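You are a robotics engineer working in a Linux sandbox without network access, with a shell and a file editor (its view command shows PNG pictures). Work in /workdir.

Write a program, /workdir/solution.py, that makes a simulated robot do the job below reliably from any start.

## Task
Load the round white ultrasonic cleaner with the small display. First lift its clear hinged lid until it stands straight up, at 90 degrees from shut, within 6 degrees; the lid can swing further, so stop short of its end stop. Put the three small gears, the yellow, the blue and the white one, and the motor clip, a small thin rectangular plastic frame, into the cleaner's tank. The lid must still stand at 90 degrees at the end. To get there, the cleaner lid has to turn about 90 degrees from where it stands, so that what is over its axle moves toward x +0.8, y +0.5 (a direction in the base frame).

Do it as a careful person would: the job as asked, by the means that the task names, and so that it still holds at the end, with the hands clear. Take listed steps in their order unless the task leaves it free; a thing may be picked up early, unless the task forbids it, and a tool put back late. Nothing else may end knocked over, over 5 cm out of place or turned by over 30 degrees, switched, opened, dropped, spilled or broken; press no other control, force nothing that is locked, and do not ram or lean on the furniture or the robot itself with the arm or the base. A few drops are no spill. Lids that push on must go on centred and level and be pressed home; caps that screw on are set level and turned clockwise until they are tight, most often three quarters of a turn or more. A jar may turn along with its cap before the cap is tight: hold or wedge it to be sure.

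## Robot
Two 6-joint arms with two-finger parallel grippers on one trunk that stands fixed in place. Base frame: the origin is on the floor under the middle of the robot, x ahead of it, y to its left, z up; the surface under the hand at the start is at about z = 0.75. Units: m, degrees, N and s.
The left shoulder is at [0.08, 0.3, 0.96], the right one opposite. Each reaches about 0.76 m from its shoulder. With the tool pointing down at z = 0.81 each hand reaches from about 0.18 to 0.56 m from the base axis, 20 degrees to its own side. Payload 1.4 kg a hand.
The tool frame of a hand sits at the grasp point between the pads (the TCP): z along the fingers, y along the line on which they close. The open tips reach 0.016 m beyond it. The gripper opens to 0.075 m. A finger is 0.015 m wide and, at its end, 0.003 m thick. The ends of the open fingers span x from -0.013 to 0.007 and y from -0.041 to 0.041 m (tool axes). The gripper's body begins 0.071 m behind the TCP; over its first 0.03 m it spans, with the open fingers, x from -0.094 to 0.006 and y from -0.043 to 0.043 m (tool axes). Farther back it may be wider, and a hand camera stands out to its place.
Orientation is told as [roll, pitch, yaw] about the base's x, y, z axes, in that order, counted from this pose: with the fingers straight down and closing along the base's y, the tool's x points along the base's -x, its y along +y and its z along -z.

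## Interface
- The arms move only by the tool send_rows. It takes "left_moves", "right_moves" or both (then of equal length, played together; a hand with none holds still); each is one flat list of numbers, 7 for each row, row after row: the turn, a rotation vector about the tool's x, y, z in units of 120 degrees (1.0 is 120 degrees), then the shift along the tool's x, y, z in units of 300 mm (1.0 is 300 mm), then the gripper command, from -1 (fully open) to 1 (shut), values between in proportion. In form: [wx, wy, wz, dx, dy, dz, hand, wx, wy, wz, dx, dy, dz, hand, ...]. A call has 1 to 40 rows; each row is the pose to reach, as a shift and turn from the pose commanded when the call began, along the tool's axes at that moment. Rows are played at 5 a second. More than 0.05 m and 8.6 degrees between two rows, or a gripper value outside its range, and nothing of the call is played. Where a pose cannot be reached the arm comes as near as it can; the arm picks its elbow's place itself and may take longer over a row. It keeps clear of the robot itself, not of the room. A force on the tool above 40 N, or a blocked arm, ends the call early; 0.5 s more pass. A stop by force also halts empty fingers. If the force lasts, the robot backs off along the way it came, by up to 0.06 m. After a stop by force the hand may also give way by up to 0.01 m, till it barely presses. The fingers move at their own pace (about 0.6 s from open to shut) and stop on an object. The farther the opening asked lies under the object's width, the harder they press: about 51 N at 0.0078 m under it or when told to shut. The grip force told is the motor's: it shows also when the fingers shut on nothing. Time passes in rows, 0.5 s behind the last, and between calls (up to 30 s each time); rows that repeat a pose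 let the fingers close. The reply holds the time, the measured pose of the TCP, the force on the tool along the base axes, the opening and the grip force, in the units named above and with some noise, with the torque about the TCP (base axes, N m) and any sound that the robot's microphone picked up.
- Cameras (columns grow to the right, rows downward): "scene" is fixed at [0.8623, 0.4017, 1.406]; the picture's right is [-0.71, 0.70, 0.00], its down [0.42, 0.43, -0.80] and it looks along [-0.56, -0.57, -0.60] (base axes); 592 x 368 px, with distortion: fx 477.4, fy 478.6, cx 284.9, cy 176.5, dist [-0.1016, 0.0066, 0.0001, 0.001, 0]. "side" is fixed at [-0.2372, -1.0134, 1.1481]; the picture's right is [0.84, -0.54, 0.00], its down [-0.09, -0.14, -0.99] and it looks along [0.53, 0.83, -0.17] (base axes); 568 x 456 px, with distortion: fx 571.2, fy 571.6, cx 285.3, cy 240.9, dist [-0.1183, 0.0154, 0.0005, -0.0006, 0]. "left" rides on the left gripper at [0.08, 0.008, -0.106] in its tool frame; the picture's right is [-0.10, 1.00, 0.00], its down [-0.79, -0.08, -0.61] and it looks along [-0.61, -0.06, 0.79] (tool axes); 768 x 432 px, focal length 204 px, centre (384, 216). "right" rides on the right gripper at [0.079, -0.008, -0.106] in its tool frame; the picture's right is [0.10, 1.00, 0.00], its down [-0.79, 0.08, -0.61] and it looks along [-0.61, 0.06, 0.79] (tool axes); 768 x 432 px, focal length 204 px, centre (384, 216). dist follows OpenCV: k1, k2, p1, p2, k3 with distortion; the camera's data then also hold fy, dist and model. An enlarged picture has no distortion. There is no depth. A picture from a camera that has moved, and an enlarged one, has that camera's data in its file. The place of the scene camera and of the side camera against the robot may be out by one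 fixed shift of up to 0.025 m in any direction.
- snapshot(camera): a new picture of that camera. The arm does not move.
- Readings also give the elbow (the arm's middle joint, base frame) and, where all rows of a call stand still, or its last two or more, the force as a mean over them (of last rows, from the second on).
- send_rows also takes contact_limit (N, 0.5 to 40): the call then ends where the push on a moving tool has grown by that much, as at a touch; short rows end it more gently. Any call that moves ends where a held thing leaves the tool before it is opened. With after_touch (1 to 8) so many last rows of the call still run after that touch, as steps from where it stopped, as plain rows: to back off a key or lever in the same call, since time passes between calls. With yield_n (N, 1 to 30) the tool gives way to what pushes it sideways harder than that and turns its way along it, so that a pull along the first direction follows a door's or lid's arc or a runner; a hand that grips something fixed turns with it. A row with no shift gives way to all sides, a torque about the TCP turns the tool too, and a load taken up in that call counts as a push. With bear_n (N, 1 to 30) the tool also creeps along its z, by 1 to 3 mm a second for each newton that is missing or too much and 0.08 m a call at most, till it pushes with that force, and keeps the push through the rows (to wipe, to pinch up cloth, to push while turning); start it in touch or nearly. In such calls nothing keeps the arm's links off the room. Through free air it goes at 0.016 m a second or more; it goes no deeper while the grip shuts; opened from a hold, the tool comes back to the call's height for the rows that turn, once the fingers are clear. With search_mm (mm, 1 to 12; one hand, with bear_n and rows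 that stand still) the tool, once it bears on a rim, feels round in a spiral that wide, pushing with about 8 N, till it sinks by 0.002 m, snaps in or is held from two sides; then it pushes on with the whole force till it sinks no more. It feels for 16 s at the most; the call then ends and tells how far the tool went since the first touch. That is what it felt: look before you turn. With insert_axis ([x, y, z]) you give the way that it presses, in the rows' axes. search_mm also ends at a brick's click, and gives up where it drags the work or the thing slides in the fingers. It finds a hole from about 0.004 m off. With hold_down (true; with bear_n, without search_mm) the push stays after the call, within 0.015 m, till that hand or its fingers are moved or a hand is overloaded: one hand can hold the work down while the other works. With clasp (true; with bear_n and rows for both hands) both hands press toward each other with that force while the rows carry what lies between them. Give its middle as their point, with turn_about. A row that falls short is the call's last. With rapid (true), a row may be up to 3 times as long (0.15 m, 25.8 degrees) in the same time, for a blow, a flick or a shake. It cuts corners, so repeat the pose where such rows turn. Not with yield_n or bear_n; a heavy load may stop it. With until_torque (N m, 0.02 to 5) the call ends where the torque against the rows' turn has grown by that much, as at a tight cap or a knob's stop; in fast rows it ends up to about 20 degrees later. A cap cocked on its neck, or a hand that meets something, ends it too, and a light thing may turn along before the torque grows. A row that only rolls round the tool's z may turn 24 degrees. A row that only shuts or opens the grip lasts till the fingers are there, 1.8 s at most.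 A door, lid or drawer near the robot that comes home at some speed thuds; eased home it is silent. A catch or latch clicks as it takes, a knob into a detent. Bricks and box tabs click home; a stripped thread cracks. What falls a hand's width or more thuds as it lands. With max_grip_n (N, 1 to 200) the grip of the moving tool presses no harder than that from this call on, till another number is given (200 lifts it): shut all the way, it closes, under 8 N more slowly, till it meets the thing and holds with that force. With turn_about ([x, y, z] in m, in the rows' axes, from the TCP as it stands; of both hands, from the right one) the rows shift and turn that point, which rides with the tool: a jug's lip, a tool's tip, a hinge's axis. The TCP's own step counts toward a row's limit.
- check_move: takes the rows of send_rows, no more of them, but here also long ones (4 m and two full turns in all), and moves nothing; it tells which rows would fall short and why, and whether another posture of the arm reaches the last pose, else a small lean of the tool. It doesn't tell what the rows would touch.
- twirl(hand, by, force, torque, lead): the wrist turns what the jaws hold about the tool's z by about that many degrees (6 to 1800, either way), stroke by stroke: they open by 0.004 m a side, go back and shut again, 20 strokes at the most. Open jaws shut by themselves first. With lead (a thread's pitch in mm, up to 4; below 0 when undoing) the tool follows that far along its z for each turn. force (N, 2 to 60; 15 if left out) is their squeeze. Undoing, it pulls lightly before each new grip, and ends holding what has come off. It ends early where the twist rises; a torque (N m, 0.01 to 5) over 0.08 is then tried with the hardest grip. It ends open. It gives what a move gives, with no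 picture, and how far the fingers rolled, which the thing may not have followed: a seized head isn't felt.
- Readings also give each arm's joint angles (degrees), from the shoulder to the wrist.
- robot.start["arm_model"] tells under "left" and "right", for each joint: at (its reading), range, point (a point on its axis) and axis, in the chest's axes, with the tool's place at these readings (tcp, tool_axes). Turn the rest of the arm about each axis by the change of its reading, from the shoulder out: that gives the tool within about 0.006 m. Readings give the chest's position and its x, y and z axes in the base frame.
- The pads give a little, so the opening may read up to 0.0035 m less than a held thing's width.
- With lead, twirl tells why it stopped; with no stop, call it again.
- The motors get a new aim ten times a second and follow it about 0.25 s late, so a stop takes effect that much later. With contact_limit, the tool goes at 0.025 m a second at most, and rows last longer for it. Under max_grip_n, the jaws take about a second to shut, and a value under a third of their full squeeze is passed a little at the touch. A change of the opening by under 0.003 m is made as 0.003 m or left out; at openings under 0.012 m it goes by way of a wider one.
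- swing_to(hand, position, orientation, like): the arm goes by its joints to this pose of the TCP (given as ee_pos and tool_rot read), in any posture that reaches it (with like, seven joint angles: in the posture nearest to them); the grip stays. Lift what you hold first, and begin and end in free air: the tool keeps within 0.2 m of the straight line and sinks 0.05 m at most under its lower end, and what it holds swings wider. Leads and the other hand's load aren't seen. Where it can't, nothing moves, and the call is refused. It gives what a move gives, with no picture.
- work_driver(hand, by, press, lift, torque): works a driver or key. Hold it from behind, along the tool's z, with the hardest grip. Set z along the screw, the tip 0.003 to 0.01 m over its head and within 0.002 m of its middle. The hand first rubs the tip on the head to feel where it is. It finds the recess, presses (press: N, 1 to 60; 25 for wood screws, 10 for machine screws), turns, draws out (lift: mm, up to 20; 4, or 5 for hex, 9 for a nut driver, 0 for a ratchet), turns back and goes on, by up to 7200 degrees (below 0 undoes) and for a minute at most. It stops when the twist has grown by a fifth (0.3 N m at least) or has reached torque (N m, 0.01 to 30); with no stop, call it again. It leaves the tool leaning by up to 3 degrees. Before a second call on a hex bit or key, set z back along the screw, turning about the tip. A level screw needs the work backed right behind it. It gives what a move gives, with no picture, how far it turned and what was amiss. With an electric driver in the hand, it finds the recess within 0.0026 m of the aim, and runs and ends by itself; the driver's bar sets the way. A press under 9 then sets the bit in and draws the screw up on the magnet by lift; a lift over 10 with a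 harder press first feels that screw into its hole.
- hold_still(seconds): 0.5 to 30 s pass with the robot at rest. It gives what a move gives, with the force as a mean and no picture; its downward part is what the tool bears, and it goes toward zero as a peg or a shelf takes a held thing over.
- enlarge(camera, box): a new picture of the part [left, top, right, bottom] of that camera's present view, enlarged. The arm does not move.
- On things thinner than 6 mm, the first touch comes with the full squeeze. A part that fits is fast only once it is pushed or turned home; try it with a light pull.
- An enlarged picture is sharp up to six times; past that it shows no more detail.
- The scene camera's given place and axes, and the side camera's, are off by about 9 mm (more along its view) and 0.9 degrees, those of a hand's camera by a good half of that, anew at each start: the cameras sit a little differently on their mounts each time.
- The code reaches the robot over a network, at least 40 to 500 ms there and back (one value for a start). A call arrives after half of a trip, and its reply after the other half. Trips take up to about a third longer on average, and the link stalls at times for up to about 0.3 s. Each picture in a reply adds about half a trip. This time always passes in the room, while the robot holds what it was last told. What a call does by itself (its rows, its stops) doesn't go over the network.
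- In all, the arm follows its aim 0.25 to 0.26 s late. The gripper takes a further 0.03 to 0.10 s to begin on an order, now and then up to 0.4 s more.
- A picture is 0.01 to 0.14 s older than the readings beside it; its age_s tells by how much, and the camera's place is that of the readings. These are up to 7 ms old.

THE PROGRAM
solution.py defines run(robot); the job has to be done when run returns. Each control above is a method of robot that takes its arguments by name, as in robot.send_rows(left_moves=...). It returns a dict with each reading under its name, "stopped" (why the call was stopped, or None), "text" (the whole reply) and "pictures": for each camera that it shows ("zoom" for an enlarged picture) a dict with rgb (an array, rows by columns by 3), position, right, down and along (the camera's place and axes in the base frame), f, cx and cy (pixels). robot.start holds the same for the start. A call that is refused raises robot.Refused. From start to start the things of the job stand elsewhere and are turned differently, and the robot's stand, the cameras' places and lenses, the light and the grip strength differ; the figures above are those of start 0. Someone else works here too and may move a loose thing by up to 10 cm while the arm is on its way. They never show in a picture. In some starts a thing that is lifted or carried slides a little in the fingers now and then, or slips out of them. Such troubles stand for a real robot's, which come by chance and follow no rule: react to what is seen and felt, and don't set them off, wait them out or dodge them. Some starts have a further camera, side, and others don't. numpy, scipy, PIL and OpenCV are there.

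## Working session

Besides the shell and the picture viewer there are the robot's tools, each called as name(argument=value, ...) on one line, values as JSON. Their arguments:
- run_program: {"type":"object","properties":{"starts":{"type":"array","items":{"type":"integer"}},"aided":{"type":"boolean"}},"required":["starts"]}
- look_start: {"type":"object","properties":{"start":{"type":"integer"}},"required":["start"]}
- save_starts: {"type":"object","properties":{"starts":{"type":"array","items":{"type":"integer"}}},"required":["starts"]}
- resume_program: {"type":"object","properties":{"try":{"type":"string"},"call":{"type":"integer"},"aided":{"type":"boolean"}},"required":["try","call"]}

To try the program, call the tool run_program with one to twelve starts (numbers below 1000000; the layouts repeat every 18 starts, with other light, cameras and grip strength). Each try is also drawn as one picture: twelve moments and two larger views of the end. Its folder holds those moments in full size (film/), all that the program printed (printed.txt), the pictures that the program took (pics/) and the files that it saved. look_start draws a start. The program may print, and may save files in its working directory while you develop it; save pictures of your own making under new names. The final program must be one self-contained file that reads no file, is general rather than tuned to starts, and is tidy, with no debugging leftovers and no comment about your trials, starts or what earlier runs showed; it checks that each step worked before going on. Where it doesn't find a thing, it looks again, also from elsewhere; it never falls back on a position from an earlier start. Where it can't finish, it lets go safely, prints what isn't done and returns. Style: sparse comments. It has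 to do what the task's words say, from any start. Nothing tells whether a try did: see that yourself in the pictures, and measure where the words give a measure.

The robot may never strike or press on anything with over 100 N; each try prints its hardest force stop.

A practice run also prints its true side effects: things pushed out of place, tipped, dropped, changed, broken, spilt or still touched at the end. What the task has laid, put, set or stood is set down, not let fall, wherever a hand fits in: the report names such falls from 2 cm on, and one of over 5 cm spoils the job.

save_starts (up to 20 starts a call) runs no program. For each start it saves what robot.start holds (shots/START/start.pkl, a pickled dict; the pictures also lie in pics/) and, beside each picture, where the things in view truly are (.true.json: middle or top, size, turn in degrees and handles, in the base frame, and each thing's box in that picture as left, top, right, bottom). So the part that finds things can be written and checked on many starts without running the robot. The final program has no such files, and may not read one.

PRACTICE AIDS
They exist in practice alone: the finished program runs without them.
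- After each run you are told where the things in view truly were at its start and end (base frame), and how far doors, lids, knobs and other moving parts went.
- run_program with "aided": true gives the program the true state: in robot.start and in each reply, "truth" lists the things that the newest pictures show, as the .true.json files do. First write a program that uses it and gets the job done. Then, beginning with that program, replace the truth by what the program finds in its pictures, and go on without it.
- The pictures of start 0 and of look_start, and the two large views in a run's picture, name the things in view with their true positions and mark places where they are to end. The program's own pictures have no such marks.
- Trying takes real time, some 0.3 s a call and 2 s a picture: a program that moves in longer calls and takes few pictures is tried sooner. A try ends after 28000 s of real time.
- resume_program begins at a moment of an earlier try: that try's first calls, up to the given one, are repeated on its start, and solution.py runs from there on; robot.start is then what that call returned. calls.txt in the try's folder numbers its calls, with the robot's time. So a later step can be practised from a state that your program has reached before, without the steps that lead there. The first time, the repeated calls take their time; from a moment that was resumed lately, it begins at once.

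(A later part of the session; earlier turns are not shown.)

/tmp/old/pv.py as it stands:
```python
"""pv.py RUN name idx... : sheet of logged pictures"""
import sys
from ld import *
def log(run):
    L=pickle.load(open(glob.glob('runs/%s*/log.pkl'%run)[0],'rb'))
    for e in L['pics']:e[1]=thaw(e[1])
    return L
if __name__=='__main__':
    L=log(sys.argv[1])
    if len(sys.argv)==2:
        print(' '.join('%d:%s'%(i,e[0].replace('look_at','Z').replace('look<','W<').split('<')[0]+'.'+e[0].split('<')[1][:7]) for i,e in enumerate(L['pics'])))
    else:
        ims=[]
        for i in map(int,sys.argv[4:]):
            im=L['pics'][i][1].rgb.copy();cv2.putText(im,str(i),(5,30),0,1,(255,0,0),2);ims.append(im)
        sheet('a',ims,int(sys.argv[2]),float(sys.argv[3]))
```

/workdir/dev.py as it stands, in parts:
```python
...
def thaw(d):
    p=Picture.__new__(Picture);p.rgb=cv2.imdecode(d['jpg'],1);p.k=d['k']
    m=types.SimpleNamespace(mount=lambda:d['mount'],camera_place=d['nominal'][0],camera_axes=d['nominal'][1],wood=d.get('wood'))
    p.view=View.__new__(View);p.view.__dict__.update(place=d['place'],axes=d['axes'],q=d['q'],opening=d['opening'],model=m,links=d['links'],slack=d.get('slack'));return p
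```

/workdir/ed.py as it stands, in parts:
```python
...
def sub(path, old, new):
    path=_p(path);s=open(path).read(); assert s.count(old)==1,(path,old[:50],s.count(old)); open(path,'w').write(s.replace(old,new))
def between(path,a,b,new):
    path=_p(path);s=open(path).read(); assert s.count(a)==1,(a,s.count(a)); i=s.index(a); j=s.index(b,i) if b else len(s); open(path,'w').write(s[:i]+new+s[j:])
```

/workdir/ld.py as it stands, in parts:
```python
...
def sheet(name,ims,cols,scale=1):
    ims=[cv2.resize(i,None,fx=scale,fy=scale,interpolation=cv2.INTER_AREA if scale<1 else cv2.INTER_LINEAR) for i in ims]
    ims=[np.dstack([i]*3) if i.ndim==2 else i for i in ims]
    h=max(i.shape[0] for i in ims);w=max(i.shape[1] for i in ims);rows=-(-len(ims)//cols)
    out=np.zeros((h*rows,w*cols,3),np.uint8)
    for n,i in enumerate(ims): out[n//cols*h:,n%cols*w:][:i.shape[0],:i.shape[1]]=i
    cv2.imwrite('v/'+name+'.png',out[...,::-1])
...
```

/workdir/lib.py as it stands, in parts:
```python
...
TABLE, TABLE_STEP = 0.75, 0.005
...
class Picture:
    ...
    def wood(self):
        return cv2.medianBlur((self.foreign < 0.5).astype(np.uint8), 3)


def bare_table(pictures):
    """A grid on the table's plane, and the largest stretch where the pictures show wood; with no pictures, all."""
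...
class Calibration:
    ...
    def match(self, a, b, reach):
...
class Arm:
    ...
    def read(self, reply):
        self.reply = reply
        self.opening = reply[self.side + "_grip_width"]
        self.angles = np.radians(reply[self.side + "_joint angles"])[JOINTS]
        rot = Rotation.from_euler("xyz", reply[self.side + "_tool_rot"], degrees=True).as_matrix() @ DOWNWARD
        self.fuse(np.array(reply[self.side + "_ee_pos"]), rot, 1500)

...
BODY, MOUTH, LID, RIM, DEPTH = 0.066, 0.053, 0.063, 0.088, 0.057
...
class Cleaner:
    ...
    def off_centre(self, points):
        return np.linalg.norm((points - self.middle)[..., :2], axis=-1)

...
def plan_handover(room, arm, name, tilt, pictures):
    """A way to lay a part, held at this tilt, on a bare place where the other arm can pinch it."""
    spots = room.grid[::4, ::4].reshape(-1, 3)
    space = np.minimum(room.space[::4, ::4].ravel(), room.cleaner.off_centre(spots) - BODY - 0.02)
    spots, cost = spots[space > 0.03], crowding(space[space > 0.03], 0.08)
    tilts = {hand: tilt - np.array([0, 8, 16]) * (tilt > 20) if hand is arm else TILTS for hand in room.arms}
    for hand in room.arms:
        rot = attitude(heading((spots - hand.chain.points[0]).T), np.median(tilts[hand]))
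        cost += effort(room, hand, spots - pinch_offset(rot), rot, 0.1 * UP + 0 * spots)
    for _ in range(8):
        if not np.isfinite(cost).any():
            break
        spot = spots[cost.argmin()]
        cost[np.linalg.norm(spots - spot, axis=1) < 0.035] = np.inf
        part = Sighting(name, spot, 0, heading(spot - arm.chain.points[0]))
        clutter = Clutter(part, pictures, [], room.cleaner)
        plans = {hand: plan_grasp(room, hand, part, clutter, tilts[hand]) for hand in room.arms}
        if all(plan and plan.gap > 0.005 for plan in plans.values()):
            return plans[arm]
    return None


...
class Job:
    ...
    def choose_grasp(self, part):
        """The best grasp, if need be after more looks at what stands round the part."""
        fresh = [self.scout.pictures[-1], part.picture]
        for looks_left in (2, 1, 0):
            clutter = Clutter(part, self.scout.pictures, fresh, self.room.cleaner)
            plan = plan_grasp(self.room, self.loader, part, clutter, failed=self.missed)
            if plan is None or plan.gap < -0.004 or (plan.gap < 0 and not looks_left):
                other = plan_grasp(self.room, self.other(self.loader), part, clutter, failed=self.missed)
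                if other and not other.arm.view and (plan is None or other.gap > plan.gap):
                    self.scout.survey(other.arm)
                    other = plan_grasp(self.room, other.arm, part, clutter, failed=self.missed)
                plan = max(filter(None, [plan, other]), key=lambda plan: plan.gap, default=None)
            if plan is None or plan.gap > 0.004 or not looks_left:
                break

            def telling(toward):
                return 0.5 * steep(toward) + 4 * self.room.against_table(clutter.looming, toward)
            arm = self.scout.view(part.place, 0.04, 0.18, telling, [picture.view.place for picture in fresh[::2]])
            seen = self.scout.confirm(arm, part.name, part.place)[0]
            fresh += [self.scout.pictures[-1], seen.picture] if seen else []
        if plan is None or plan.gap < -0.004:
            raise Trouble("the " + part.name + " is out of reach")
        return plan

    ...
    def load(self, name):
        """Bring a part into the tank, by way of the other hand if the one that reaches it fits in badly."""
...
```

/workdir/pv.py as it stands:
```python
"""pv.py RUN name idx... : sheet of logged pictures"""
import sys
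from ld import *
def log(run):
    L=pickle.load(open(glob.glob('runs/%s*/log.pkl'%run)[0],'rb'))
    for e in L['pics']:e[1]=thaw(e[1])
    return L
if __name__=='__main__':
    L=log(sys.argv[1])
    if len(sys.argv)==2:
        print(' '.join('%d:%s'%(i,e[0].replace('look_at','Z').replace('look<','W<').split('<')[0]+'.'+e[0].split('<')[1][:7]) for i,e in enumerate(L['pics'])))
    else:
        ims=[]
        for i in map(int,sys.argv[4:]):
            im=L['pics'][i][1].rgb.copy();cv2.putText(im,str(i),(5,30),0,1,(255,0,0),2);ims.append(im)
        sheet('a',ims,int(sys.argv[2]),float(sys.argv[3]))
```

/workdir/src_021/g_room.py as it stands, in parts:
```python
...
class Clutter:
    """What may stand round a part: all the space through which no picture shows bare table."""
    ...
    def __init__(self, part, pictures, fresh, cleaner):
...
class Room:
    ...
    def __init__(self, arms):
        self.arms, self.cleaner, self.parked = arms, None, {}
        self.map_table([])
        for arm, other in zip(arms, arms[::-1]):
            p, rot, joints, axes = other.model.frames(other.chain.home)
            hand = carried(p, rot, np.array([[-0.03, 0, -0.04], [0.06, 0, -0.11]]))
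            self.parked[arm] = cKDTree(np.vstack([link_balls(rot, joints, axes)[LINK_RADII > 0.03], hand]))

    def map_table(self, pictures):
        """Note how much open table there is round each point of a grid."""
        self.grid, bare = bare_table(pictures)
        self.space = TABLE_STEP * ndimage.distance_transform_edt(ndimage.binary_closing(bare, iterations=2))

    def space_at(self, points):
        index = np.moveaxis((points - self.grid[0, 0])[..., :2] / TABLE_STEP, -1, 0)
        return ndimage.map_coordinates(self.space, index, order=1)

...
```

View /workdir/v/a.png

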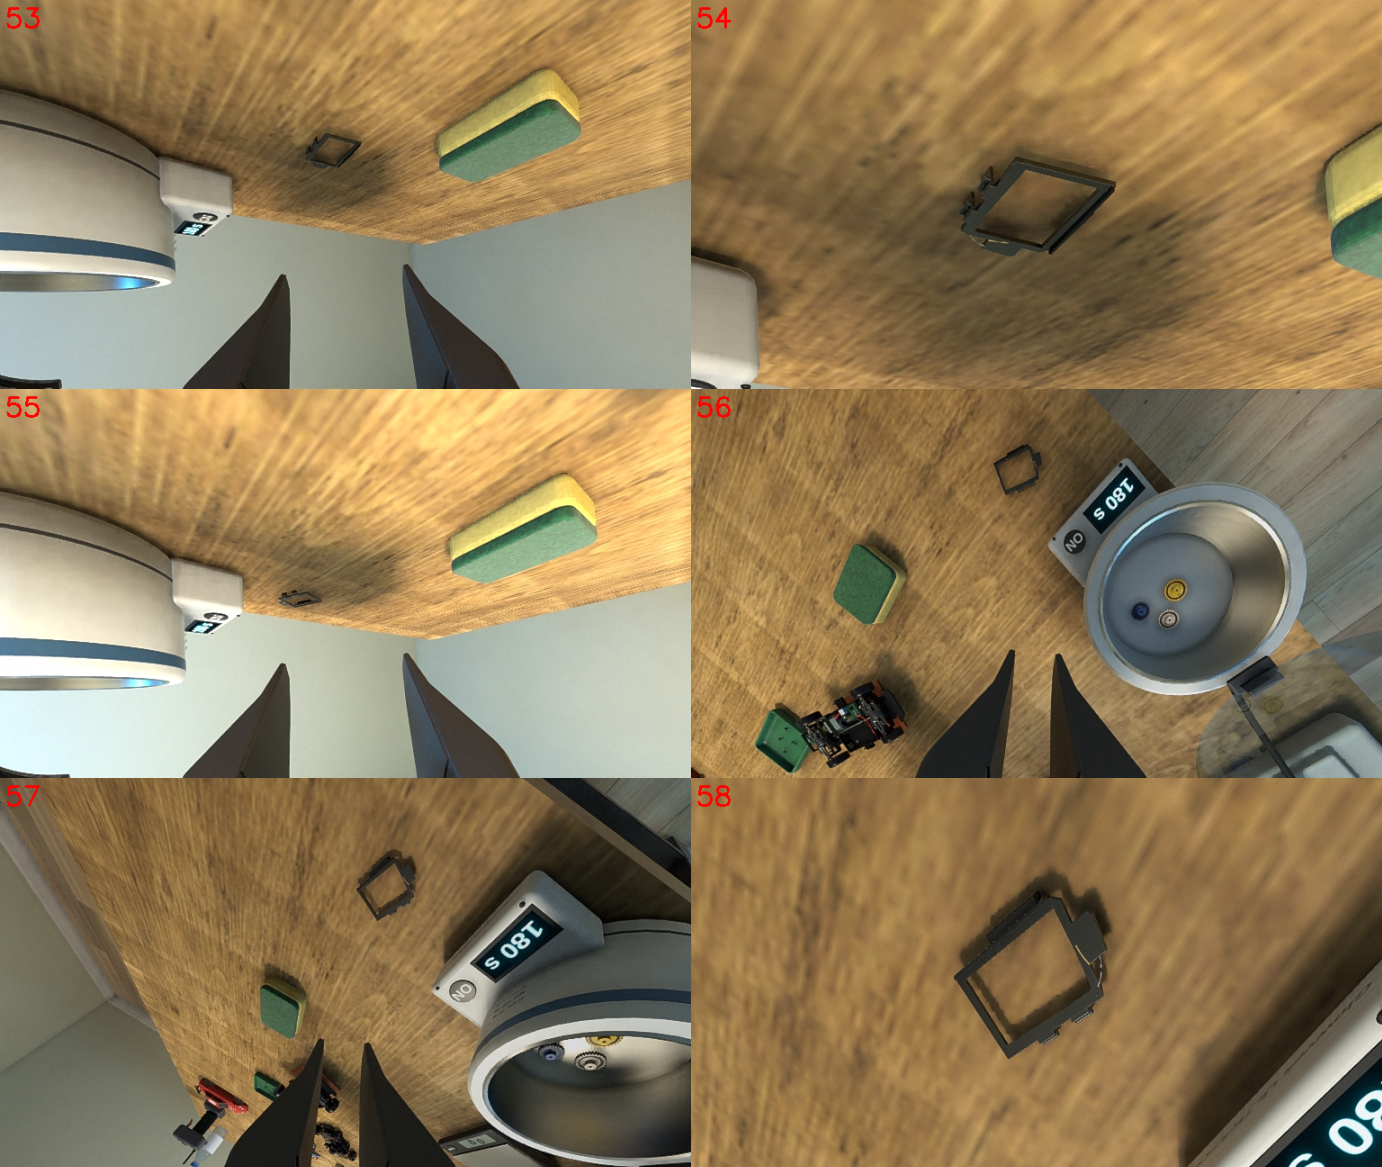

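```bash
cd /workdir && cat > an24.py <<'E'
import glob,re,numpy as np
for f in sorted(glob.glob('runs/0[12]*/trace.txt')):
    L=open(f).read().split('\n')
    for i,l in enumerate(L):
        m=re.match(r'TROUBLE (fingers missed (.*?) pick|(.*?) has been moved)',l)
        if not m: continue
        name=m.group(2) or m.group(3)
        def loc(l):
            k=re.match(r'\s+locate#\d+ %s ([\d.]+) \[\s*(\S+)\s+(\S+)\s*\]'%name,l)
            return k and float(k.group(1))>0.45 and 'z750' in l and np.array([float(k.group(2)),float(k.group(3))])
        b=next((p for p in map(loc,L[i::-1]) if isinstance(p,np.ndarray)),None)
        a=next((p for p in map(loc,L[i:]) if isinstance(p,np.ndarray)),None)
        pl=next((x for x in L[i::-1] if 'plan_grasp' in x and 'None' not in x),'')
        j=next((x for x in L[i::-1] if 'jaws 0.0' in x),'') if m.group(2) else ''
        if a is None or b is None: print(f[5:17],l[8:40],'?');continue
        d=a-b
        print(f[5:17],('miss ' if m.group(2) else 'moved'),name.ljust(11),'d %3.0f dir %4.0f'%(np.hypot(*d),np.degrees(np.arctan2(d[1],d[0]))),pl.strip()[11:],j.strip()[9:])
E
python3 an24.py
```

```text
010_start2/t the blue gear has been moved pic ?
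010_start2/t the blue gear has been moved pic ?
010_start2/t the blue gear has been moved pic ?
010_start5/t the yellow gear has been moved p ?
010_start5/t the blue gear has been moved pic ?
010_start5/t the blue gear has been moved pic ?
013_start29/ moved blue gear   d  78 dir  -84 right cost 0.1 gap 39 open 32 y18 t10 l0 
013_start32/ miss  blue gear   d  15 dir   61 right cost 0.9 gap 9 open 32 y50 t40 l0 -> 0.0 11.8 N
013_start32/ miss  white gear  d   3 dir  102 right cost 0.2 gap 13 open 33 y23 t15 l0 -> 5.0 11.1 N
013_start32/ miss  motor clip  d   9 dir  -42 left cost 3.8 gap 11 open 65 y-47 t50 l0 -> 26.2 13.1 N
014_start49/ miss  white gear  d   2 dir   75 right cost 0.2 gap 27 open 33 y10 t15 l0 -> 4.9 13.4 N
014_start49/ moved motor clip  d  96 dir   77 right cost 1.3 gap 8 open 41 y70 t-10 l0 
017_start56/ moved white gear  d  77 dir -123 right cost 0.1 gap 42 open 33 y24 t10 l0 
017_start61/ miss  blue gear   d   7 dir   28 right cost 0.3 gap 23 open 32 y21 t20 l-0 -> 4.8 13.9 N
019_start78/ moved motor clip  d  79 dir   95 right cost 0.4 gap 35 open 49 y106 t10 l0 
019_start82/ moved yellow gear d  85 dir  -65 right cost 0.1 gap 36 open 34 y20 t10 l0 
019_start86/ miss  blue gear   d   6 dir -155 right cost 1.5 gap 5 open 32 y50 t45 l-0 -> 0.0 17.1 N
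020_start104 miss  blue gear   d   6 dir -147 right gap 8 open 32 y38 t45 l-0 -> 0.0 6.7 N
020_start104 miss  blue gear   d   7 dir -153 right gap 7 open 32 y38 t40 l-0 -> 0.0 0.1 N
020_start104 miss  blue gear   d  13 dir -132 right gap 14 open 32 y38 t40 l0 -> 0.0 9.1 N
020_start105 miss  motor clip  d 265 dir   35 right gap 6 open 50 y45 t10 l0 -> 0.0 3.0 N
020_start105 miss  motor clip  d 265 dir   35 right gap 6 open 51 y56 t10 l0 -> 0.0 2.3 N
020_start105 miss  motor clip  d 265 dir   35 right gap 6 open 50 y45 t10 l-0 -> 0.0 0.0 N
020_start105 miss  motor clip  d 265 dir   35 right gap 13 open 58 y-40 t10 l0 -> 13.3 14.2 N
020_start105 fingers missed motor clip pick<l ?
020_start105 fingers missed motor clip pick<l ?
020_start105 fingers missed motor clip pick<l ?
020_start91/ miss  motor clip  d  26 dir   62 right gap 2 open 51 y58 t35 l-0 -> 0.0 0.1 N
020_start91/ miss  motor clip  d  26 dir   62 right gap 12 open 56 y-27 t35 l-0 -> 15.8 7.7 N
020_start91/ moved motor clip  d   5 dir  103 left gap -9 open 53 y29 t35 l0 
020_start91/ miss  motor clip  d  20 dir   -1 left gap -9 open 65 y35 t35 l-0 -> 0.1 11.4 N
020_start97/ miss  blue gear   d  15 dir -121 right gap 4 open 32 y55 t40 l0 -> 0.0 32.1 N
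021_start109 miss  yellow gear d  78 dir  163 right gap 5 open 34 y30 t45 l0 -> 0.0 41.3 N
021_start119 miss  yellow gear d  57 dir -127 right gap 9 open 34 y47 t25 l0 -> 0.0 32.4 N
021_start123 moved blue gear   d 117 dir   73 right gap 3 open 32 y-12 t5 l-0 
022_start134 moved white gear  d  77 dir  -89 right gap 15 open 33 y1 t15 l0 
022_start135 moved blue gear   d  96 dir -154 right gap 13 open 32 y19 t10 l0 
022_start139 miss  yellow gear d  98 dir -109 right gap 8 open 34 y34 t25 l0 -> 0.0 29.3 N
022_start139 yellow gear has been moved pick< ?
022_start139 miss  white gear  d   7 dir    6 right gap 23 open 33 y10 t15 l-0 -> 4.7 13.4 N
022_start142 moved yellow gear d  53 dir  -31 right gap 18 open 34 y10 t10 l0 
023_start147 moved blue gear   d  76 dir    4 right gap 52 open 32 y22 t10 l-0 
023_start148 miss  blue gear   d  75 dir   24 right gap 9 open 32 y84 t5 l-0 -> 0.0 19.2 N
023_start154 moved blue gear   d  92 dir   14 right gap 9 open 32 y12 t10 l-0 
023_start156 miss  yellow gear d   1 dir -130 right gap 9 open 34 y-2 t25 l0 -> 4.5 12.3 N
023_start156 moved blue gear   d  89 dir -171 right gap 13 open 32 y18 t15 l-0 
023_start156 miss  white gear  d   1 dir  115 right gap 11 open 33 y7 t55 l0 -> 5.0 11.8 N
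023_start158 miss  blue gear   d   6 dir -118 right gap 4 open 24 y50 t50 l0 -> 0.0 40.1 N
023_start158 miss  motor clip  d  99 dir  -78 left gap 6 open 65 y-47 t50 l0 -> 0.0 40.1 N
```

```bash
cd /workdir && cat src/g_room.py t43.py ld.py
```

```text
CEILING = TABLE + 0.07  # Loose things on the table are taken to be no taller.
STAND = np.array([[-0.2, -0.44, 0.0], [0.165, 0.44, 0.878]])
MOTOR = np.vstack([0.021 * along(np.arange(0, 360, 45)) + 0.04 * UP, 0.018 * UP])
LINK_RADII, BERTH = np.repeat([0.04, 0.034, 0.012, 0.033], [8, 3, 8, 1]), 0.045
RAISING = [(0, -1, 0, 0, 0, 0), (0, -0.7, -0.3, 1, 0, 0)]


class Clutter:
    """What may stand round a part: all the space through which no picture shows bare table."""

    STEP = 0.0025

    def __init__(self, part, pictures, fresh, cleaner):
        heights = np.arange(TABLE + self.STEP, CEILING, self.STEP)
        cells = plane_grid(part.place, 0.23, self.STEP, 0) + heights[:, None, None, None] * UP
        self.corner = cells[0, 0, 0]

        def bare(picture, mask, where):
            return picture.sample(mask, where.reshape(-1, *where.shape[2:])).reshape(where.shape[:-1])

        free = np.zeros(cells.shape[:-1], bool)
        for picture in pictures:
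            free |= bare(picture, picture.wood, cells) > 0.9
        seen_free = seen = np.False_
        for picture in fresh:
            mask = np.where(picture.hidden, np.nan, picture.wood).astype(np.float32)
            cv2.fillConvexPoly(mask, cv2.convexHull(picture.project(part.corners(0.002)).astype(np.int32)), 1)
            values = bare(picture, mask, cells)
            free |= values > 0.9
            seen_free, seen = seen_free | (values[:3] > 0.5), seen | np.isfinite(values[:3])
        free[:3] &= seen_free | ~seen
        free |= cleaner.off_centre(cells) < BODY + 0.008
        solid = ndimage.binary_opening(~free, np.ones((1, 2, 2)))
        solid = np.logical_or.accumulate(solid[::-1])[::-1]
        near = np.linalg.norm((cells - part.place)[..., :2], axis=-1) < 0.05
        self.looming = RANDOM.permutation(cells[solid & near & (cells[..., 2] > TABLE + 0.015)])[:200]
        solid[:, [0, -1]] = solid[:, :, [0, -1]] = True
        depth = ndimage.distance_transform_edt(solid)
        self.field = self.STEP * np.where(solid, 0.5 - depth, ndimage.distance_transform_edt(~solid) - 0.5)

    def distance(self, points):
        index = np.moveaxis((points - self.corner) / self.STEP, -1, 0)[[2, 0, 1]]
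        aside = ndimage.map_coordinates(self.field, index, order=1, mode="nearest")
        above = points[..., 2] - CEILING
        return np.where(above > 0, np.hypot(np.maximum(aside, 0), above), aside)


def carried(p, rot, points):
    """Points of the tool frame in the base frame, for poses in batches."""
    return p[..., None, :] + points @ rot.swapaxes(-1, -2)


def link_balls(rot, joints, axes):
    """The middles of balls that fill the cranked forearm, the wrist, and the motor that juts out from it."""
    shoulder, elbow, wrist, motor, roll = (joints[..., j:j + 1, :] for j in range(1, 6))
    crank = elbow + 0.06 * unit(np.cross(wrist - elbow, np.cross(UP, elbow - shoulder + wrist - shoulder)))
    forearm = crank + np.linspace(0, 1, 7)[:, None] * (wrist - crank)
    barrel = roll + np.linspace(-0.04, 0.04, 3)[:, None] * rot[..., None, :, 2]
    across, outward = axes[..., 3, :], axes[..., 4, :]
    outward = outward * np.sign(((motor - roll)[..., 0, :] * outward).sum(-1, keepdims=True))
    motor = motor + MOTOR @ np.stack([across, np.cross(across, outward), outward], -2)
    return np.concatenate([elbow, forearm, barrel, motor], -2)


class Room:
    """What an arm must keep clear of while the other is parked, and ways round it."""

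    def __init__(self, arms):
        self.arms, self.cleaner, self.parked = arms, None, {}
        self.map_table([])
        for arm, other in zip(arms, arms[::-1]):
            p, rot, joints, axes = other.model.frames(other.chain.home)
            hand = carried(p, rot, np.array([[-0.03, 0, -0.04], [0.06, 0, -0.11]]))
            self.parked[arm] = cKDTree(np.vstack([link_balls(rot, joints, axes)[LINK_RADII > 0.03], hand]))

    def map_table(self, pictures):
        """Note how much open table there is round each point of a grid."""
        self.grid, bare = bare_table(pictures)
        self.space = TABLE_STEP * ndimage.distance_transform_edt(ndimage.binary_closing(bare, iterations=2))

    def space_at(self, points):
        index = np.moveaxis((points - self.grid[0, 0])[..., :2] / TABLE_STEP, -1, 0)
        return ndimage.map_coordinates(self.space, index, order=1)

    def exposure(self, path):
        """The length of a path of points, along the first axis, that is not above open table; the tank counts double."""
        middles = (path[1:] + path[:-1]) / 2
        share = np.clip(1 - self.space_at(middles) / 0.04, 0, 1) + (self.cleaner.off_centre(middles) < BODY)
        return (share * np.linalg.norm(np.diff(path, axis=0), axis=-1)).sum(0)

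    def against_table(self, points, toward):
        """The share of points that have open table behind them, as seen from each of some directions."""
        behind = points - toward[:, None] * (points[:, 2:] - TABLE) / np.maximum(toward[:, None, 2:], 0.01)
        return (self.space_at(behind) > 0.004).sum(1) / max(len(points), 1)

    def fixed_distance(self, arm, points, cleaner=True):
        gaps = [box_distance(points, STAND), self.parked[arm].query(points)[0] - 0.075]
        if cleaner and self.cleaner:
            gaps.append(self.cleaner.distance(points))
        return np.min(gaps, 0)

    def link_gap(self, arm, q):
        return (self.fixed_distance(arm, link_balls(*arm.model.frames(q)[1:])) - LINK_RADII).min(-1)

    def gap(self, arm, q):
        """How far the arm and its load are from anything, the loose things taken at their tallest."""
        points = carried(*arm.model.frames(q)[:2], np.vstack([hand_points(arm.opening), arm.load]))
        ceiling = CEILING if self.cleaner else TABLE + RIM + 0.01
        gaps = np.minimum(self.fixed_distance(arm, points), points[..., 2] - ceiling)
        return np.minimum(gaps.min(-1), self.link_gap(arm, q))

    def route(self, arm, goal):
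        """Joint angles to go through to the goal, on a short way that keeps well clear."""
        ends = np.array([arm.q, goal])
        end_places, end_gaps = arm.model.frames(ends)[0], self.gap(arm, ends)
        end_gaps = end_gaps - 0.25 * np.abs(end_gaps) - 0.002

        def cost(a, b):
            q = np.linspace(a, b, int(np.abs(b - a).max() / 0.04) + 3)
            p, rot, _, _ = arm.model.frames(q)
            away, gaps = np.linalg.norm(p[:, None] - end_places, axis=-1), self.gap(arm, q)
            least = gaps[gaps < (end_gaps + 0.15 * away).min(1)].min(initial=BERTH)
            risk = 20 * self.exposure(p + rot @ arm.load.mean(0)) if len(arm.load) else 0
            return length(a, b) + risk + 20 * (1 - least / BERTH) ** 2 if least > 0.01 else np.inf

        def length(a, b):
            return np.linalg.norm((a - b) * [2, 2, 2, 1, 1, 0.5], axis=-1)

        ways = [(cost(arm.q, goal), [goal])]
        if ways[0][0] < length(arm.q, goal) + 0.2:
            return [goal]
        blend = arm.q + RANDOM.uniform(-0.1, 1.1, (400, 1)) * (goal - arm.q)
        stops = blend + RANDOM.normal(size=(400, 6)) * RANDOM.uniform(0.05, 0.6, (400, 1))
        stops = stops[self.gap(arm, stops) > BERTH]
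        stops = stops[np.argsort(length(stops, arm.q) + length(stops, goal))][:120:3]
        raised = [end + size * np.array(way) for end in ends for size in (0.15, 0.3, 0.6) for way in RAISING]
        stops = np.clip(np.vstack([stops, raised]), arm.chain.low, arm.chain.high)
        outward, inward = np.array([(cost(arm.q, stop), cost(stop, goal)) for stop in stops]).T
        ways += [(total, [stop, goal]) for total, stop in zip(outward + inward, stops)]
        least = outward[:, None] + length(stops[:, None], stops) + inward
        for i, j in zip(*np.unravel_index(np.argsort(least, None)[:150], least.shape)):
            if least[i, j] < min(total for total, _ in ways) - 0.2:
                ways.append((outward[i] + cost(stops[i], stops[j]) + inward[j], [stops[i], stops[j], goal]))
        total, way = min(ways, key=lambda offer: offer[0])
        if not np.isfinite(total):
            raise Trouble("no clear way for the arm")
        return way

    def viewpoint(self, arm, target, radius, distance, merit, avoid):
        """The score and the joint angles of the best look at a ball; merit rates directions from it to the camera."""
        n = 1500
        rot = attitude(heading(target - arm.chain.points[0]), RANDOM.uniform(-10, 75, n))
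        rot = rot @ turn(RANDOM.normal(0, 0.25, (n, 1)) * [1, 0, 0]) @ turn(RANDOM.uniform(-1.9, 1.9, (n, 1)) * UP)
        ranges = distance * RANDOM.uniform(0.95, 1.5, n)
        rays = unit(np.c_[RANDOM.uniform(-0.45, np.maximum(0.14 - radius / ranges, -0.4)), RANDOM.uniform(-0.35, 0.35, n),
                          np.ones(n)])
        p = target - (rot @ (arm.model.camera_place + rays * ranges[:, None])[..., None])[..., 0]
        toward = -(rot @ rays[..., None])[..., 0]
        q, good = arm.reach(p, rot)
        scores = merit(toward) - ranges / distance - 0.15 * np.abs(q - arm.q).max(1) - 0.6 * np.abs(rot[:, 2, 1])
        scores -= arm.chain.strain(q)
        for eye in avoid:
            scores -= 2 * np.maximum(0, 0.6 - np.linalg.norm(toward - unit(eye - target), axis=1))
        if self.cleaner and self.cleaner.off_centre(target) > BODY:
            sight = target + toward[:, None] * np.linspace(0.02, 0.15, 10)[:, None]
            scores -= 2 * (self.cleaner.distance(sight).min(1) < 0.005)
        gaps = np.zeros(n)
        if good.any():
            gaps[good] = self.gap(arm, q[good])
        scores = np.where(gaps > 0.028, scores - 2 * np.maximum(0, 1 - gaps / BERTH), -np.inf)
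        return scores.max(), q[scores.argmax()]
"""t43.py RUN name k: grasp gaps by yaw and tilt"""
import sys,types,time,re
from pv import *
np.set_printoptions(precision=0,suppress=True,linewidth=220)
d=glob.glob('runs/%s*'%sys.argv[1])[0];name=sys.argv[2];k=int(sys.argv[3]);n=int(d.split('start')[1])%18
L=pickle.load(open(d+'/log.pkl','rb'));T=open(d+'/trace.txt').read()
s=pickle.load(open(f'shots/{n}/start.pkl','rb'));rb=types.SimpleNamespace(start=s)
arms=[Arm(rb,'right'),Arm(rb,'left')]
for a,e in zip(arms,L['errors']):a.model.errors=e
room=Room(arms);c=Cleaner((0,0),90.);c.pose=L['cleaner'][0];room.cleaner=c
m=re.search(r'locate#%d '%k+name+r' ([\d.]+) \[\s*(-?[\d.]+)\s+(-?[\d.]+)\s*\]',T)
P=[thaw(e[1]) for e in L['pics'][:k] if not e[0].startswith('look_at')];Z=thaw(L['pics'][k][1])
fresh=[thaw(e[1]) for e in L['pics'][int(sys.argv[4]):k+1]]
part=locate(Z,name,np.array([float(m[2]),float(m[3]),750])/1000,.004);cl=Clutter(part,P,fresh,c);arm=arms[0]
radial=heading(part.place-arm.chain.points[0]);print('radial',radial)
Y=np.arange(-72,73,12);print('     ',' '.join('%7d'%y for y in Y+radial))
for t in range(10,56,5):
    rot=attitude(radial+Y,t);p=part.place-pinch_offset(rot);away=unit(UP-rot[:,:,2]);away*=.095/away[:,2:]
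    op=2*(part.half_width(rot[:,:,1])+.004);H=carried(p,rot,hand_points(op));cam=hand_points(0)[:,0]>.03
    g=np.min([cl.distance(H+sh*away[:,None]) for sh in(0,.15,.4,.7,1)],0)*1e3;e=effort(room,arm,p,rot,away)
    print('t%3d '%t,' '.join('%3d/%3d'%(a[~cam].min(),a[cam].min()) if np.isfinite(x) else '      .' for a,x in zip(g,e)))
h=(cl.field<0).sum(0)*2.5;im=cv2.resize(np.uint8(255-h*3.5)[::-1,::-1],None,fx=3,fy=3,interpolation=0)
sheet('a',[P[-1].rgb,im],2,.9)
room.map_table(P);arm.opening=.03
for w in (4,8):
  for a in arms:
    mer=lambda t:0.5*steep(t)+w*room.against_table(cl.looming,t)
    sc,q=room.viewpoint(a,part.place,.04,.18,mer,[P[-1].view.place]);eye=a.model.camera(q)[0];t=unit(eye-part.place)
    print(a.side,'score %.1f'%sc,'eye',(eye-part.place)*1000,'share %.2f'%room.against_table(cl.looming,t[None])[0],np.degrees(q),len(cl.looming))
print([ '%.2f'%room.against_table(cl.looming,unit(p.view.place-part.place)[None])[0] for p in P])
import pickle,glob
from lib import *
exec(open('dev.py').read())
def load(path):
    d=pickle.load(open(path+'/log.pkl','rb'))
    d['S']=[thaw(p) for p in d['S']];d['C']=[[thaw(p) for p in g] for g in d['C']];d['H']=[(t,thaw(w),thaw(z)) for t,w,z in d['H']]
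    return d
def sheet(name,ims,cols,scale=1):
    ims=[cv2.resize(i,None,fx=scale,fy=scale,interpolation=cv2.INTER_AREA if scale<1 else cv2.INTER_LINEAR) for i in ims]
    ims=[np.dstack([i]*3) if i.ndim==2 else i for i in ims]
    h=max(i.shape[0] for i in ims);w=max(i.shape[1] for i in ims);rows=-(-len(ims)//cols)
    out=np.zeros((h*rows,w*cols,3),np.uint8)
    for n,i in enumerate(ims): out[n//cols*h:,n%cols*w:][:i.shape[0],:i.shape[1]]=i
    cv2.imwrite('v/'+name+'.png',out[...,::-1])
def live(n,path=None):
    """Pictures of a logged run on a fresh, uncalibrated model."""
    d=load(path or 'runs/006_start%d'%n);s=pickle.load(open(f'shots/{n}/start.pkl','rb'))
    m=Model(Chain(s['arm_model']['right'],np.array(s['chest position']),np.eye(3)))
    v0=d['S'][0].view;m.camera_place,m.camera_axes=v0.model.camera_place,v0.model.camera_axes
    last=v0.q
    groups=[[p] for p in d['S']]+d['C']+[[w,z] for t,w,z in d['H']]
    for g in groups:
        q=g[0].view.q;m.last_way=np.clip(m.last_way+(q-last)/.002,-1,1);last=q
        v=View(m,q,g[0].view.opening)
        for p in g:p.view=v
    d['model']=m;d['all']=[g[0] for g in groups];m.wood=wood_colour(d['S'])
    return d
STARTS=(0,1,2,5,7,12,14,16)
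```

```bash
cd /workdir && python3 t43.py 023_start158 'motor clip' 62 57 2>&1 | head -20
```

```text
radial 16.745137651729728
          -55     -43     -31     -19      -7       4      16      28      40      52      64      76      88
t 10        .       .       .       .       .       .       .       .       .       .       .       .       .
t 15        .       .       .       .       .       .       .       .       .       .       .       .       .
t 20        .       .       .       .       .       .       .       .       .       .       .       .       .
t 25        .       .       .       .       .       .       .       .       .       .       .       .       .
t 30        .       .       .       .       .       .       .       .       .       .       .       .       .
t 35        .       .       .       .       .       .  26/  5       .       .       .       .       .       .
t 40        .       .       .       .  18/ 11  15/  7  17/  6  13/  0   9/-16       .       .       .       .
t 45        .       .       .       .  10/ 10   6/  9   8/  2   7/ -1   5/-22   8/-46       .       .       .
t 50        .       .       .       .       .       .   0/  6   1/ -4   1/-29   3/-50  10/-73       .       .
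t 55        .       .       .       .       .       .       .  -3/ -8  -3/-33   0/-55   4/-75       .       .
right score -1.8 eye [-57. -93. 190.] share 0.00 [ 20.  59.  45.  33.  83. -58.] 0
left score -3.1 eye [-142.  196.  111.] share 0.00 [25. 59. 56.  6. 77.  2.] 0
right score -2.0 eye [-116.  -83.  199.] share 0.00 [ 21.  60.  38.  42.  96. -33.] 0
left score -3.3 eye [-92. 175. 178.] share 0.00 [ 38.  56.  61.   5.  88. -63.] 0
['0.00', '0.00', '0.00', '0.00', '0.00', '0.00', '0.00', '0.00', '0.00', '0.00', '0.00', '0.00', '0.00', '0.00', '0.00', '0.00', '0.00', '0.00', '0.00', '0.00', '0.00', '0.00', '0.00', '0.00', '0.00', '0.00', '0.00', '0.00', '0.00', '0.00', '0.00', '0.00', '0.00', '0.00', '0.00', '0.00', '0.00', '0.00', '0.00', '0.00', '0.00', '0.00', '0.00', '0.00', '0.00']
```

View /workdir/v/a.png

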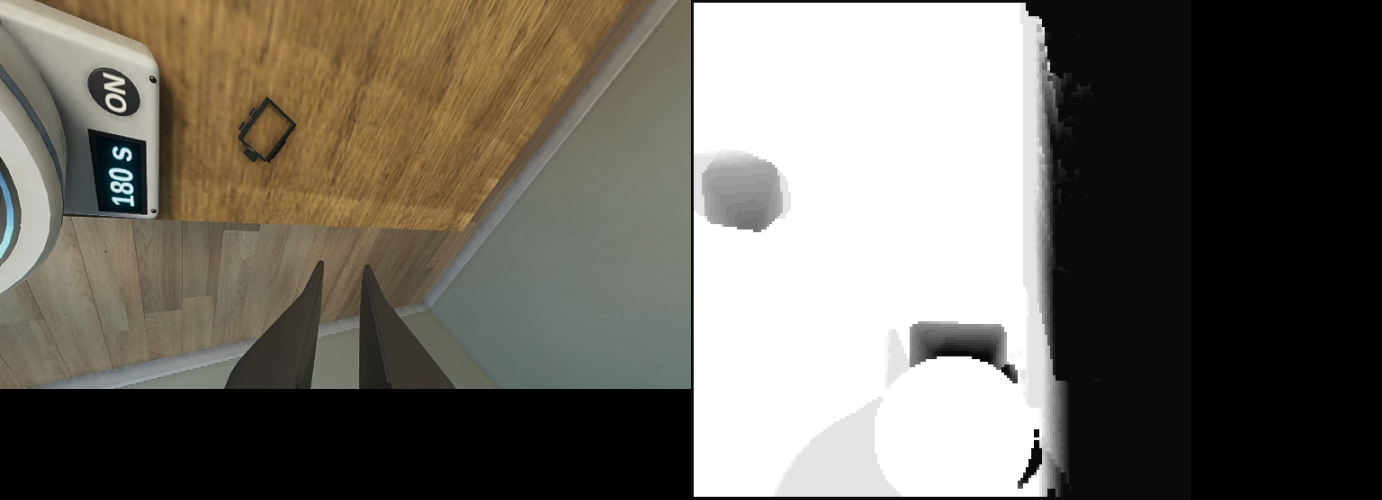

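```bash
cd /workdir && grep -n "def bare_table" -A22 src/*.py | cut -d- -f3- ; grep -n "TABLE_STEP =\|TABLE_STEP,.*=" src/*.py; cat > t48.py <<'E'
import sys,types
from pv import *
ims=[]
for d in sorted(glob.glob('runs/023_*')+glob.glob('runs/022_*')):
    try: L=pickle.load(open(d+'/log.pkl','rb'))
    except Exception: continue
    P=[thaw(e[1]) for e in L['pics'][:22] if not e[0].startswith('look_at')]
    grid,bare=bare_table(P)
    im=np.uint8(bare*255)[::-1,::-1].copy();im=cv2.resize(im,None,fx=1.2,fy=1.2,interpolation=0)
    cv2.putText(im,str(int(d.split('start')[1])%18),(3,15),0,.5,128,2);ims.append(np.pad(im,2,constant_values=90))
print(grid[0,0],grid[-1,-1],grid.shape)
sheet('a',ims,4,1)
E
python3 t48.py
```

```text
src/b_calib.py:141:def bare_table(pictures):
    """A grid on the table's plane, and the largest stretch where the pictures show wood; with no pictures, all."""
    grid = plane_grid((0.5, 0), 0.4, TABLE_STEP, TABLE)
    wood = np.array([p.sample(p.wood, grid) for p in pictures]).reshape(-1, *grid.shape[:2])
    bare = (wood > 0.9).sum(0) >= np.maximum(min(2, len(wood)), 0.3 * np.isfinite(wood).sum(0))
    pieces, _ = ndimage.label(ndimage.binary_opening(bare, iterations=2))
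    return grid, pieces == np.bincount(pieces.ravel(), minlength=2)[1:].argmax() + 1


def wood_colour(pictures, earlier):
    """The commonest warm tint in a camera's pictures, where the other camera's earlier ones show the table."""
    grid, bare = bare_table(earlier)
    tints = np.vstack([p.sample(chroma(cv2.blur(p.rgb, (5, 5))), grid)[bare] for p in pictures])
    counts, red, green = np.histogram2d(*tints.T, bins=60, range=[[-0.15, 0.5], [0.2, 0.7]])
    i, j = np.unravel_index(ndimage.gaussian_filter(counts, 2).argmax(), counts.shape)
    return np.float32([red[i:i + 2].mean(), green[j:j + 2].mean()])


def find_fingertips(pictures):
    """Each open fingertip and its ray: the fingers are what stays dark while the view changes."""
    first = pictures[0]
    place, axes = first.view.model.mount()
    steady = np.sort([p.rgb[..., 0] for p in pictures], 0)[-2]
src/a_geom.py:11:TABLE, TABLE_STEP = 0.75, 0.005
[ 0.1 -0.4  0.8] [0.9 0.4 0.8] (161, 161, 3)
```

View /workdir/v/a.png

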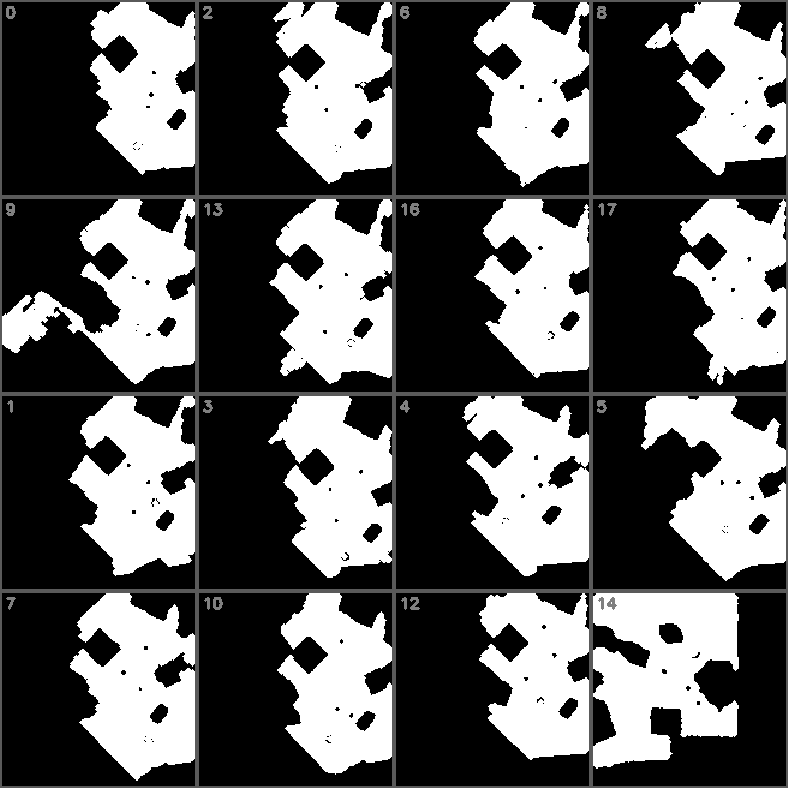

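```bash
cd /workdir && cp -r src src_023 && python3 - <<'E'
from ed import *
sub('g_room','''    """What may stand round a part: all the space through which no picture shows bare table."""''','''    """What may stand round a part: all the space above the table through which no picture shows bare wood."""''')
sub('g_room','def __init__(self, part, pictures, fresh, cleaner):','def __init__(self, part, pictures, fresh, room):')
sub('g_room','free |= cleaner.off_centre(cells) < BODY + 0.008','free |= (room.cleaner.off_centre(cells[0]) < BODY + 0.008) | (room.at(room.beyond_edge, cells[0]) > 0.01)')
between('g_room','    def map_table(self, pictures):','    def exposure','''    def map_table(self, pictures):
        """Note how much open table there is round each point of a grid, and how far it lies beyond the table's edge."""
        self.grid, bare = bare_table(pictures)
        self.space = TABLE_STEP * ndimage.distance_transform_edt(ndimage.binary_closing(bare, iterations=2))
        top = np.uint8(bare)
        if bare.any():
            cv2.fillConvexPoly(top, cv2.convexHull(cv2.findNonZero(top)), 1)
        self.beyond_edge = TABLE_STEP * ndimage.distance_transform_edt(top == 0)

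    def at(self, layer, points):
        index = np.moveaxis((points - self.grid[0, 0])[..., :2] / TABLE_STEP, -1, 0)
        return ndimage.map_coordinates(layer, index, order=1)

''')
sub('g_room','self.space_at(middles)','self.at(self.space, middles)')
sub('g_room','self.space_at(behind)','self.at(self.space, behind)')
sub('h_plans','Clutter(part, pictures, [], room.cleaner)','Clutter(part, pictures, [], room)')
sub('i_job','fresh, self.room.cleaner)','fresh, self.room)')
E
grep -n "space_at\|Clutter(" src/*.py *.py | grep -v "^lib\|^solution"; sed -n '/def map_table/,/def against_table/p' src/g_room.py; cat ed.py; cat dev.py | head -40
```

```text
src/h_plans.py:192:        clutter = Clutter(part, pictures, [], room)
src/i_job.py:322:            clutter = Clutter(part, self.scout.pictures, fresh, self.room)
t18.py:21:            t=time.time();g=plan_grasp(room,a,part,NoClutter())
t19.py:15:plan_grasp(room,arms[0],part,NoClutter())
t37.py:17:            g=plan_grasp(room,a,part,NoClutter())
t42.py:23:        part=locate(Z,name,np.array([float(m[3]),float(m[4]),750])/1000,.004);cl=Clutter(part,P,[P[-1],Z],c)
t43.py:14:part=locate(Z,name,np.array([float(m[2]),float(m[3]),750])/1000,.004);cl=Clutter(part,P,fresh,c);arm=arms[0]
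t47.py:23:        part=locate(Z,name,np.array([float(m[3]),float(m[4]),750])/1000,.004);cl=Clutter(part,P,[P[-1],Z],c)
    def map_table(self, pictures):
        """Note how much open table there is round each point of a grid, and how far it lies beyond the table's edge."""
        self.grid, bare = bare_table(pictures)
        self.space = TABLE_STEP * ndimage.distance_transform_edt(ndimage.binary_closing(bare, iterations=2))
        top = np.uint8(bare)
        if bare.any():
            cv2.fillConvexPoly(top, cv2.convexHull(cv2.findNonZero(top)), 1)
        self.beyond_edge = TABLE_STEP * ndimage.distance_transform_edt(top == 0)

    def at(self, layer, points):
        index = np.moveaxis((points - self.grid[0, 0])[..., :2] / TABLE_STEP, -1, 0)
        return ndimage.map_coordinates(layer, index, order=1)

    def exposure(self, path):
        """The length of a path of points, along the first axis, that is not above open table; the tank counts double."""
        middles = (path[1:] + path[:-1]) / 2
        share = np.clip(1 - self.at(self.space, middles) / 0.04, 0, 1) + (self.cleaner.off_centre(middles) < BODY)
        return (share * np.linalg.norm(np.diff(path, axis=0), axis=-1)).sum(0)

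    def against_table(self, points, toward):
import glob
def _p(path): return glob.glob('/workdir/src/'+path.replace('.py','')+'*.py')[0]
def sub(path, old, new):
    path=_p(path);s=open(path).read(); assert s.count(old)==1,(path,old[:50],s.count(old)); open(path,'w').write(s.replace(old,new))
def between(path,a,b,new):
    path=_p(path);s=open(path).read(); assert s.count(a)==1,(a,s.count(a)); i=s.index(a); j=s.index(b,i) if b else len(s); open(path,'w').write(s[:i]+new+s[j:])


import pickle, types, time
np.set_printoptions(precision=1, suppress=True, linewidth=200)
def freeze(p):
    v=p.view
    return dict(jpg=cv2.imencode('.png',p.rgb)[1],k=p.k,place=v.place,axes=v.axes,q=v.q,opening=v.opening,mount=v.model.mount(),links=v.links,nominal=(v.model.camera_place,v.model.camera_axes),wood=getattr(v.model,'wood',None),slack=v.slack)
def thaw(d):
    p=Picture.__new__(Picture);p.rgb=cv2.imdecode(d['jpg'],1);p.k=d['k']
    m=types.SimpleNamespace(mount=lambda:d['mount'],camera_place=d['nominal'][0],camera_axes=d['nominal'][1],wood=d.get('wood'))
    p.view=View.__new__(View);p.view.__dict__.update(place=d['place'],axes=d['axes'],q=d['q'],opening=d['opening'],model=m,links=d['links'],slack=d.get('slack'));return p
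```

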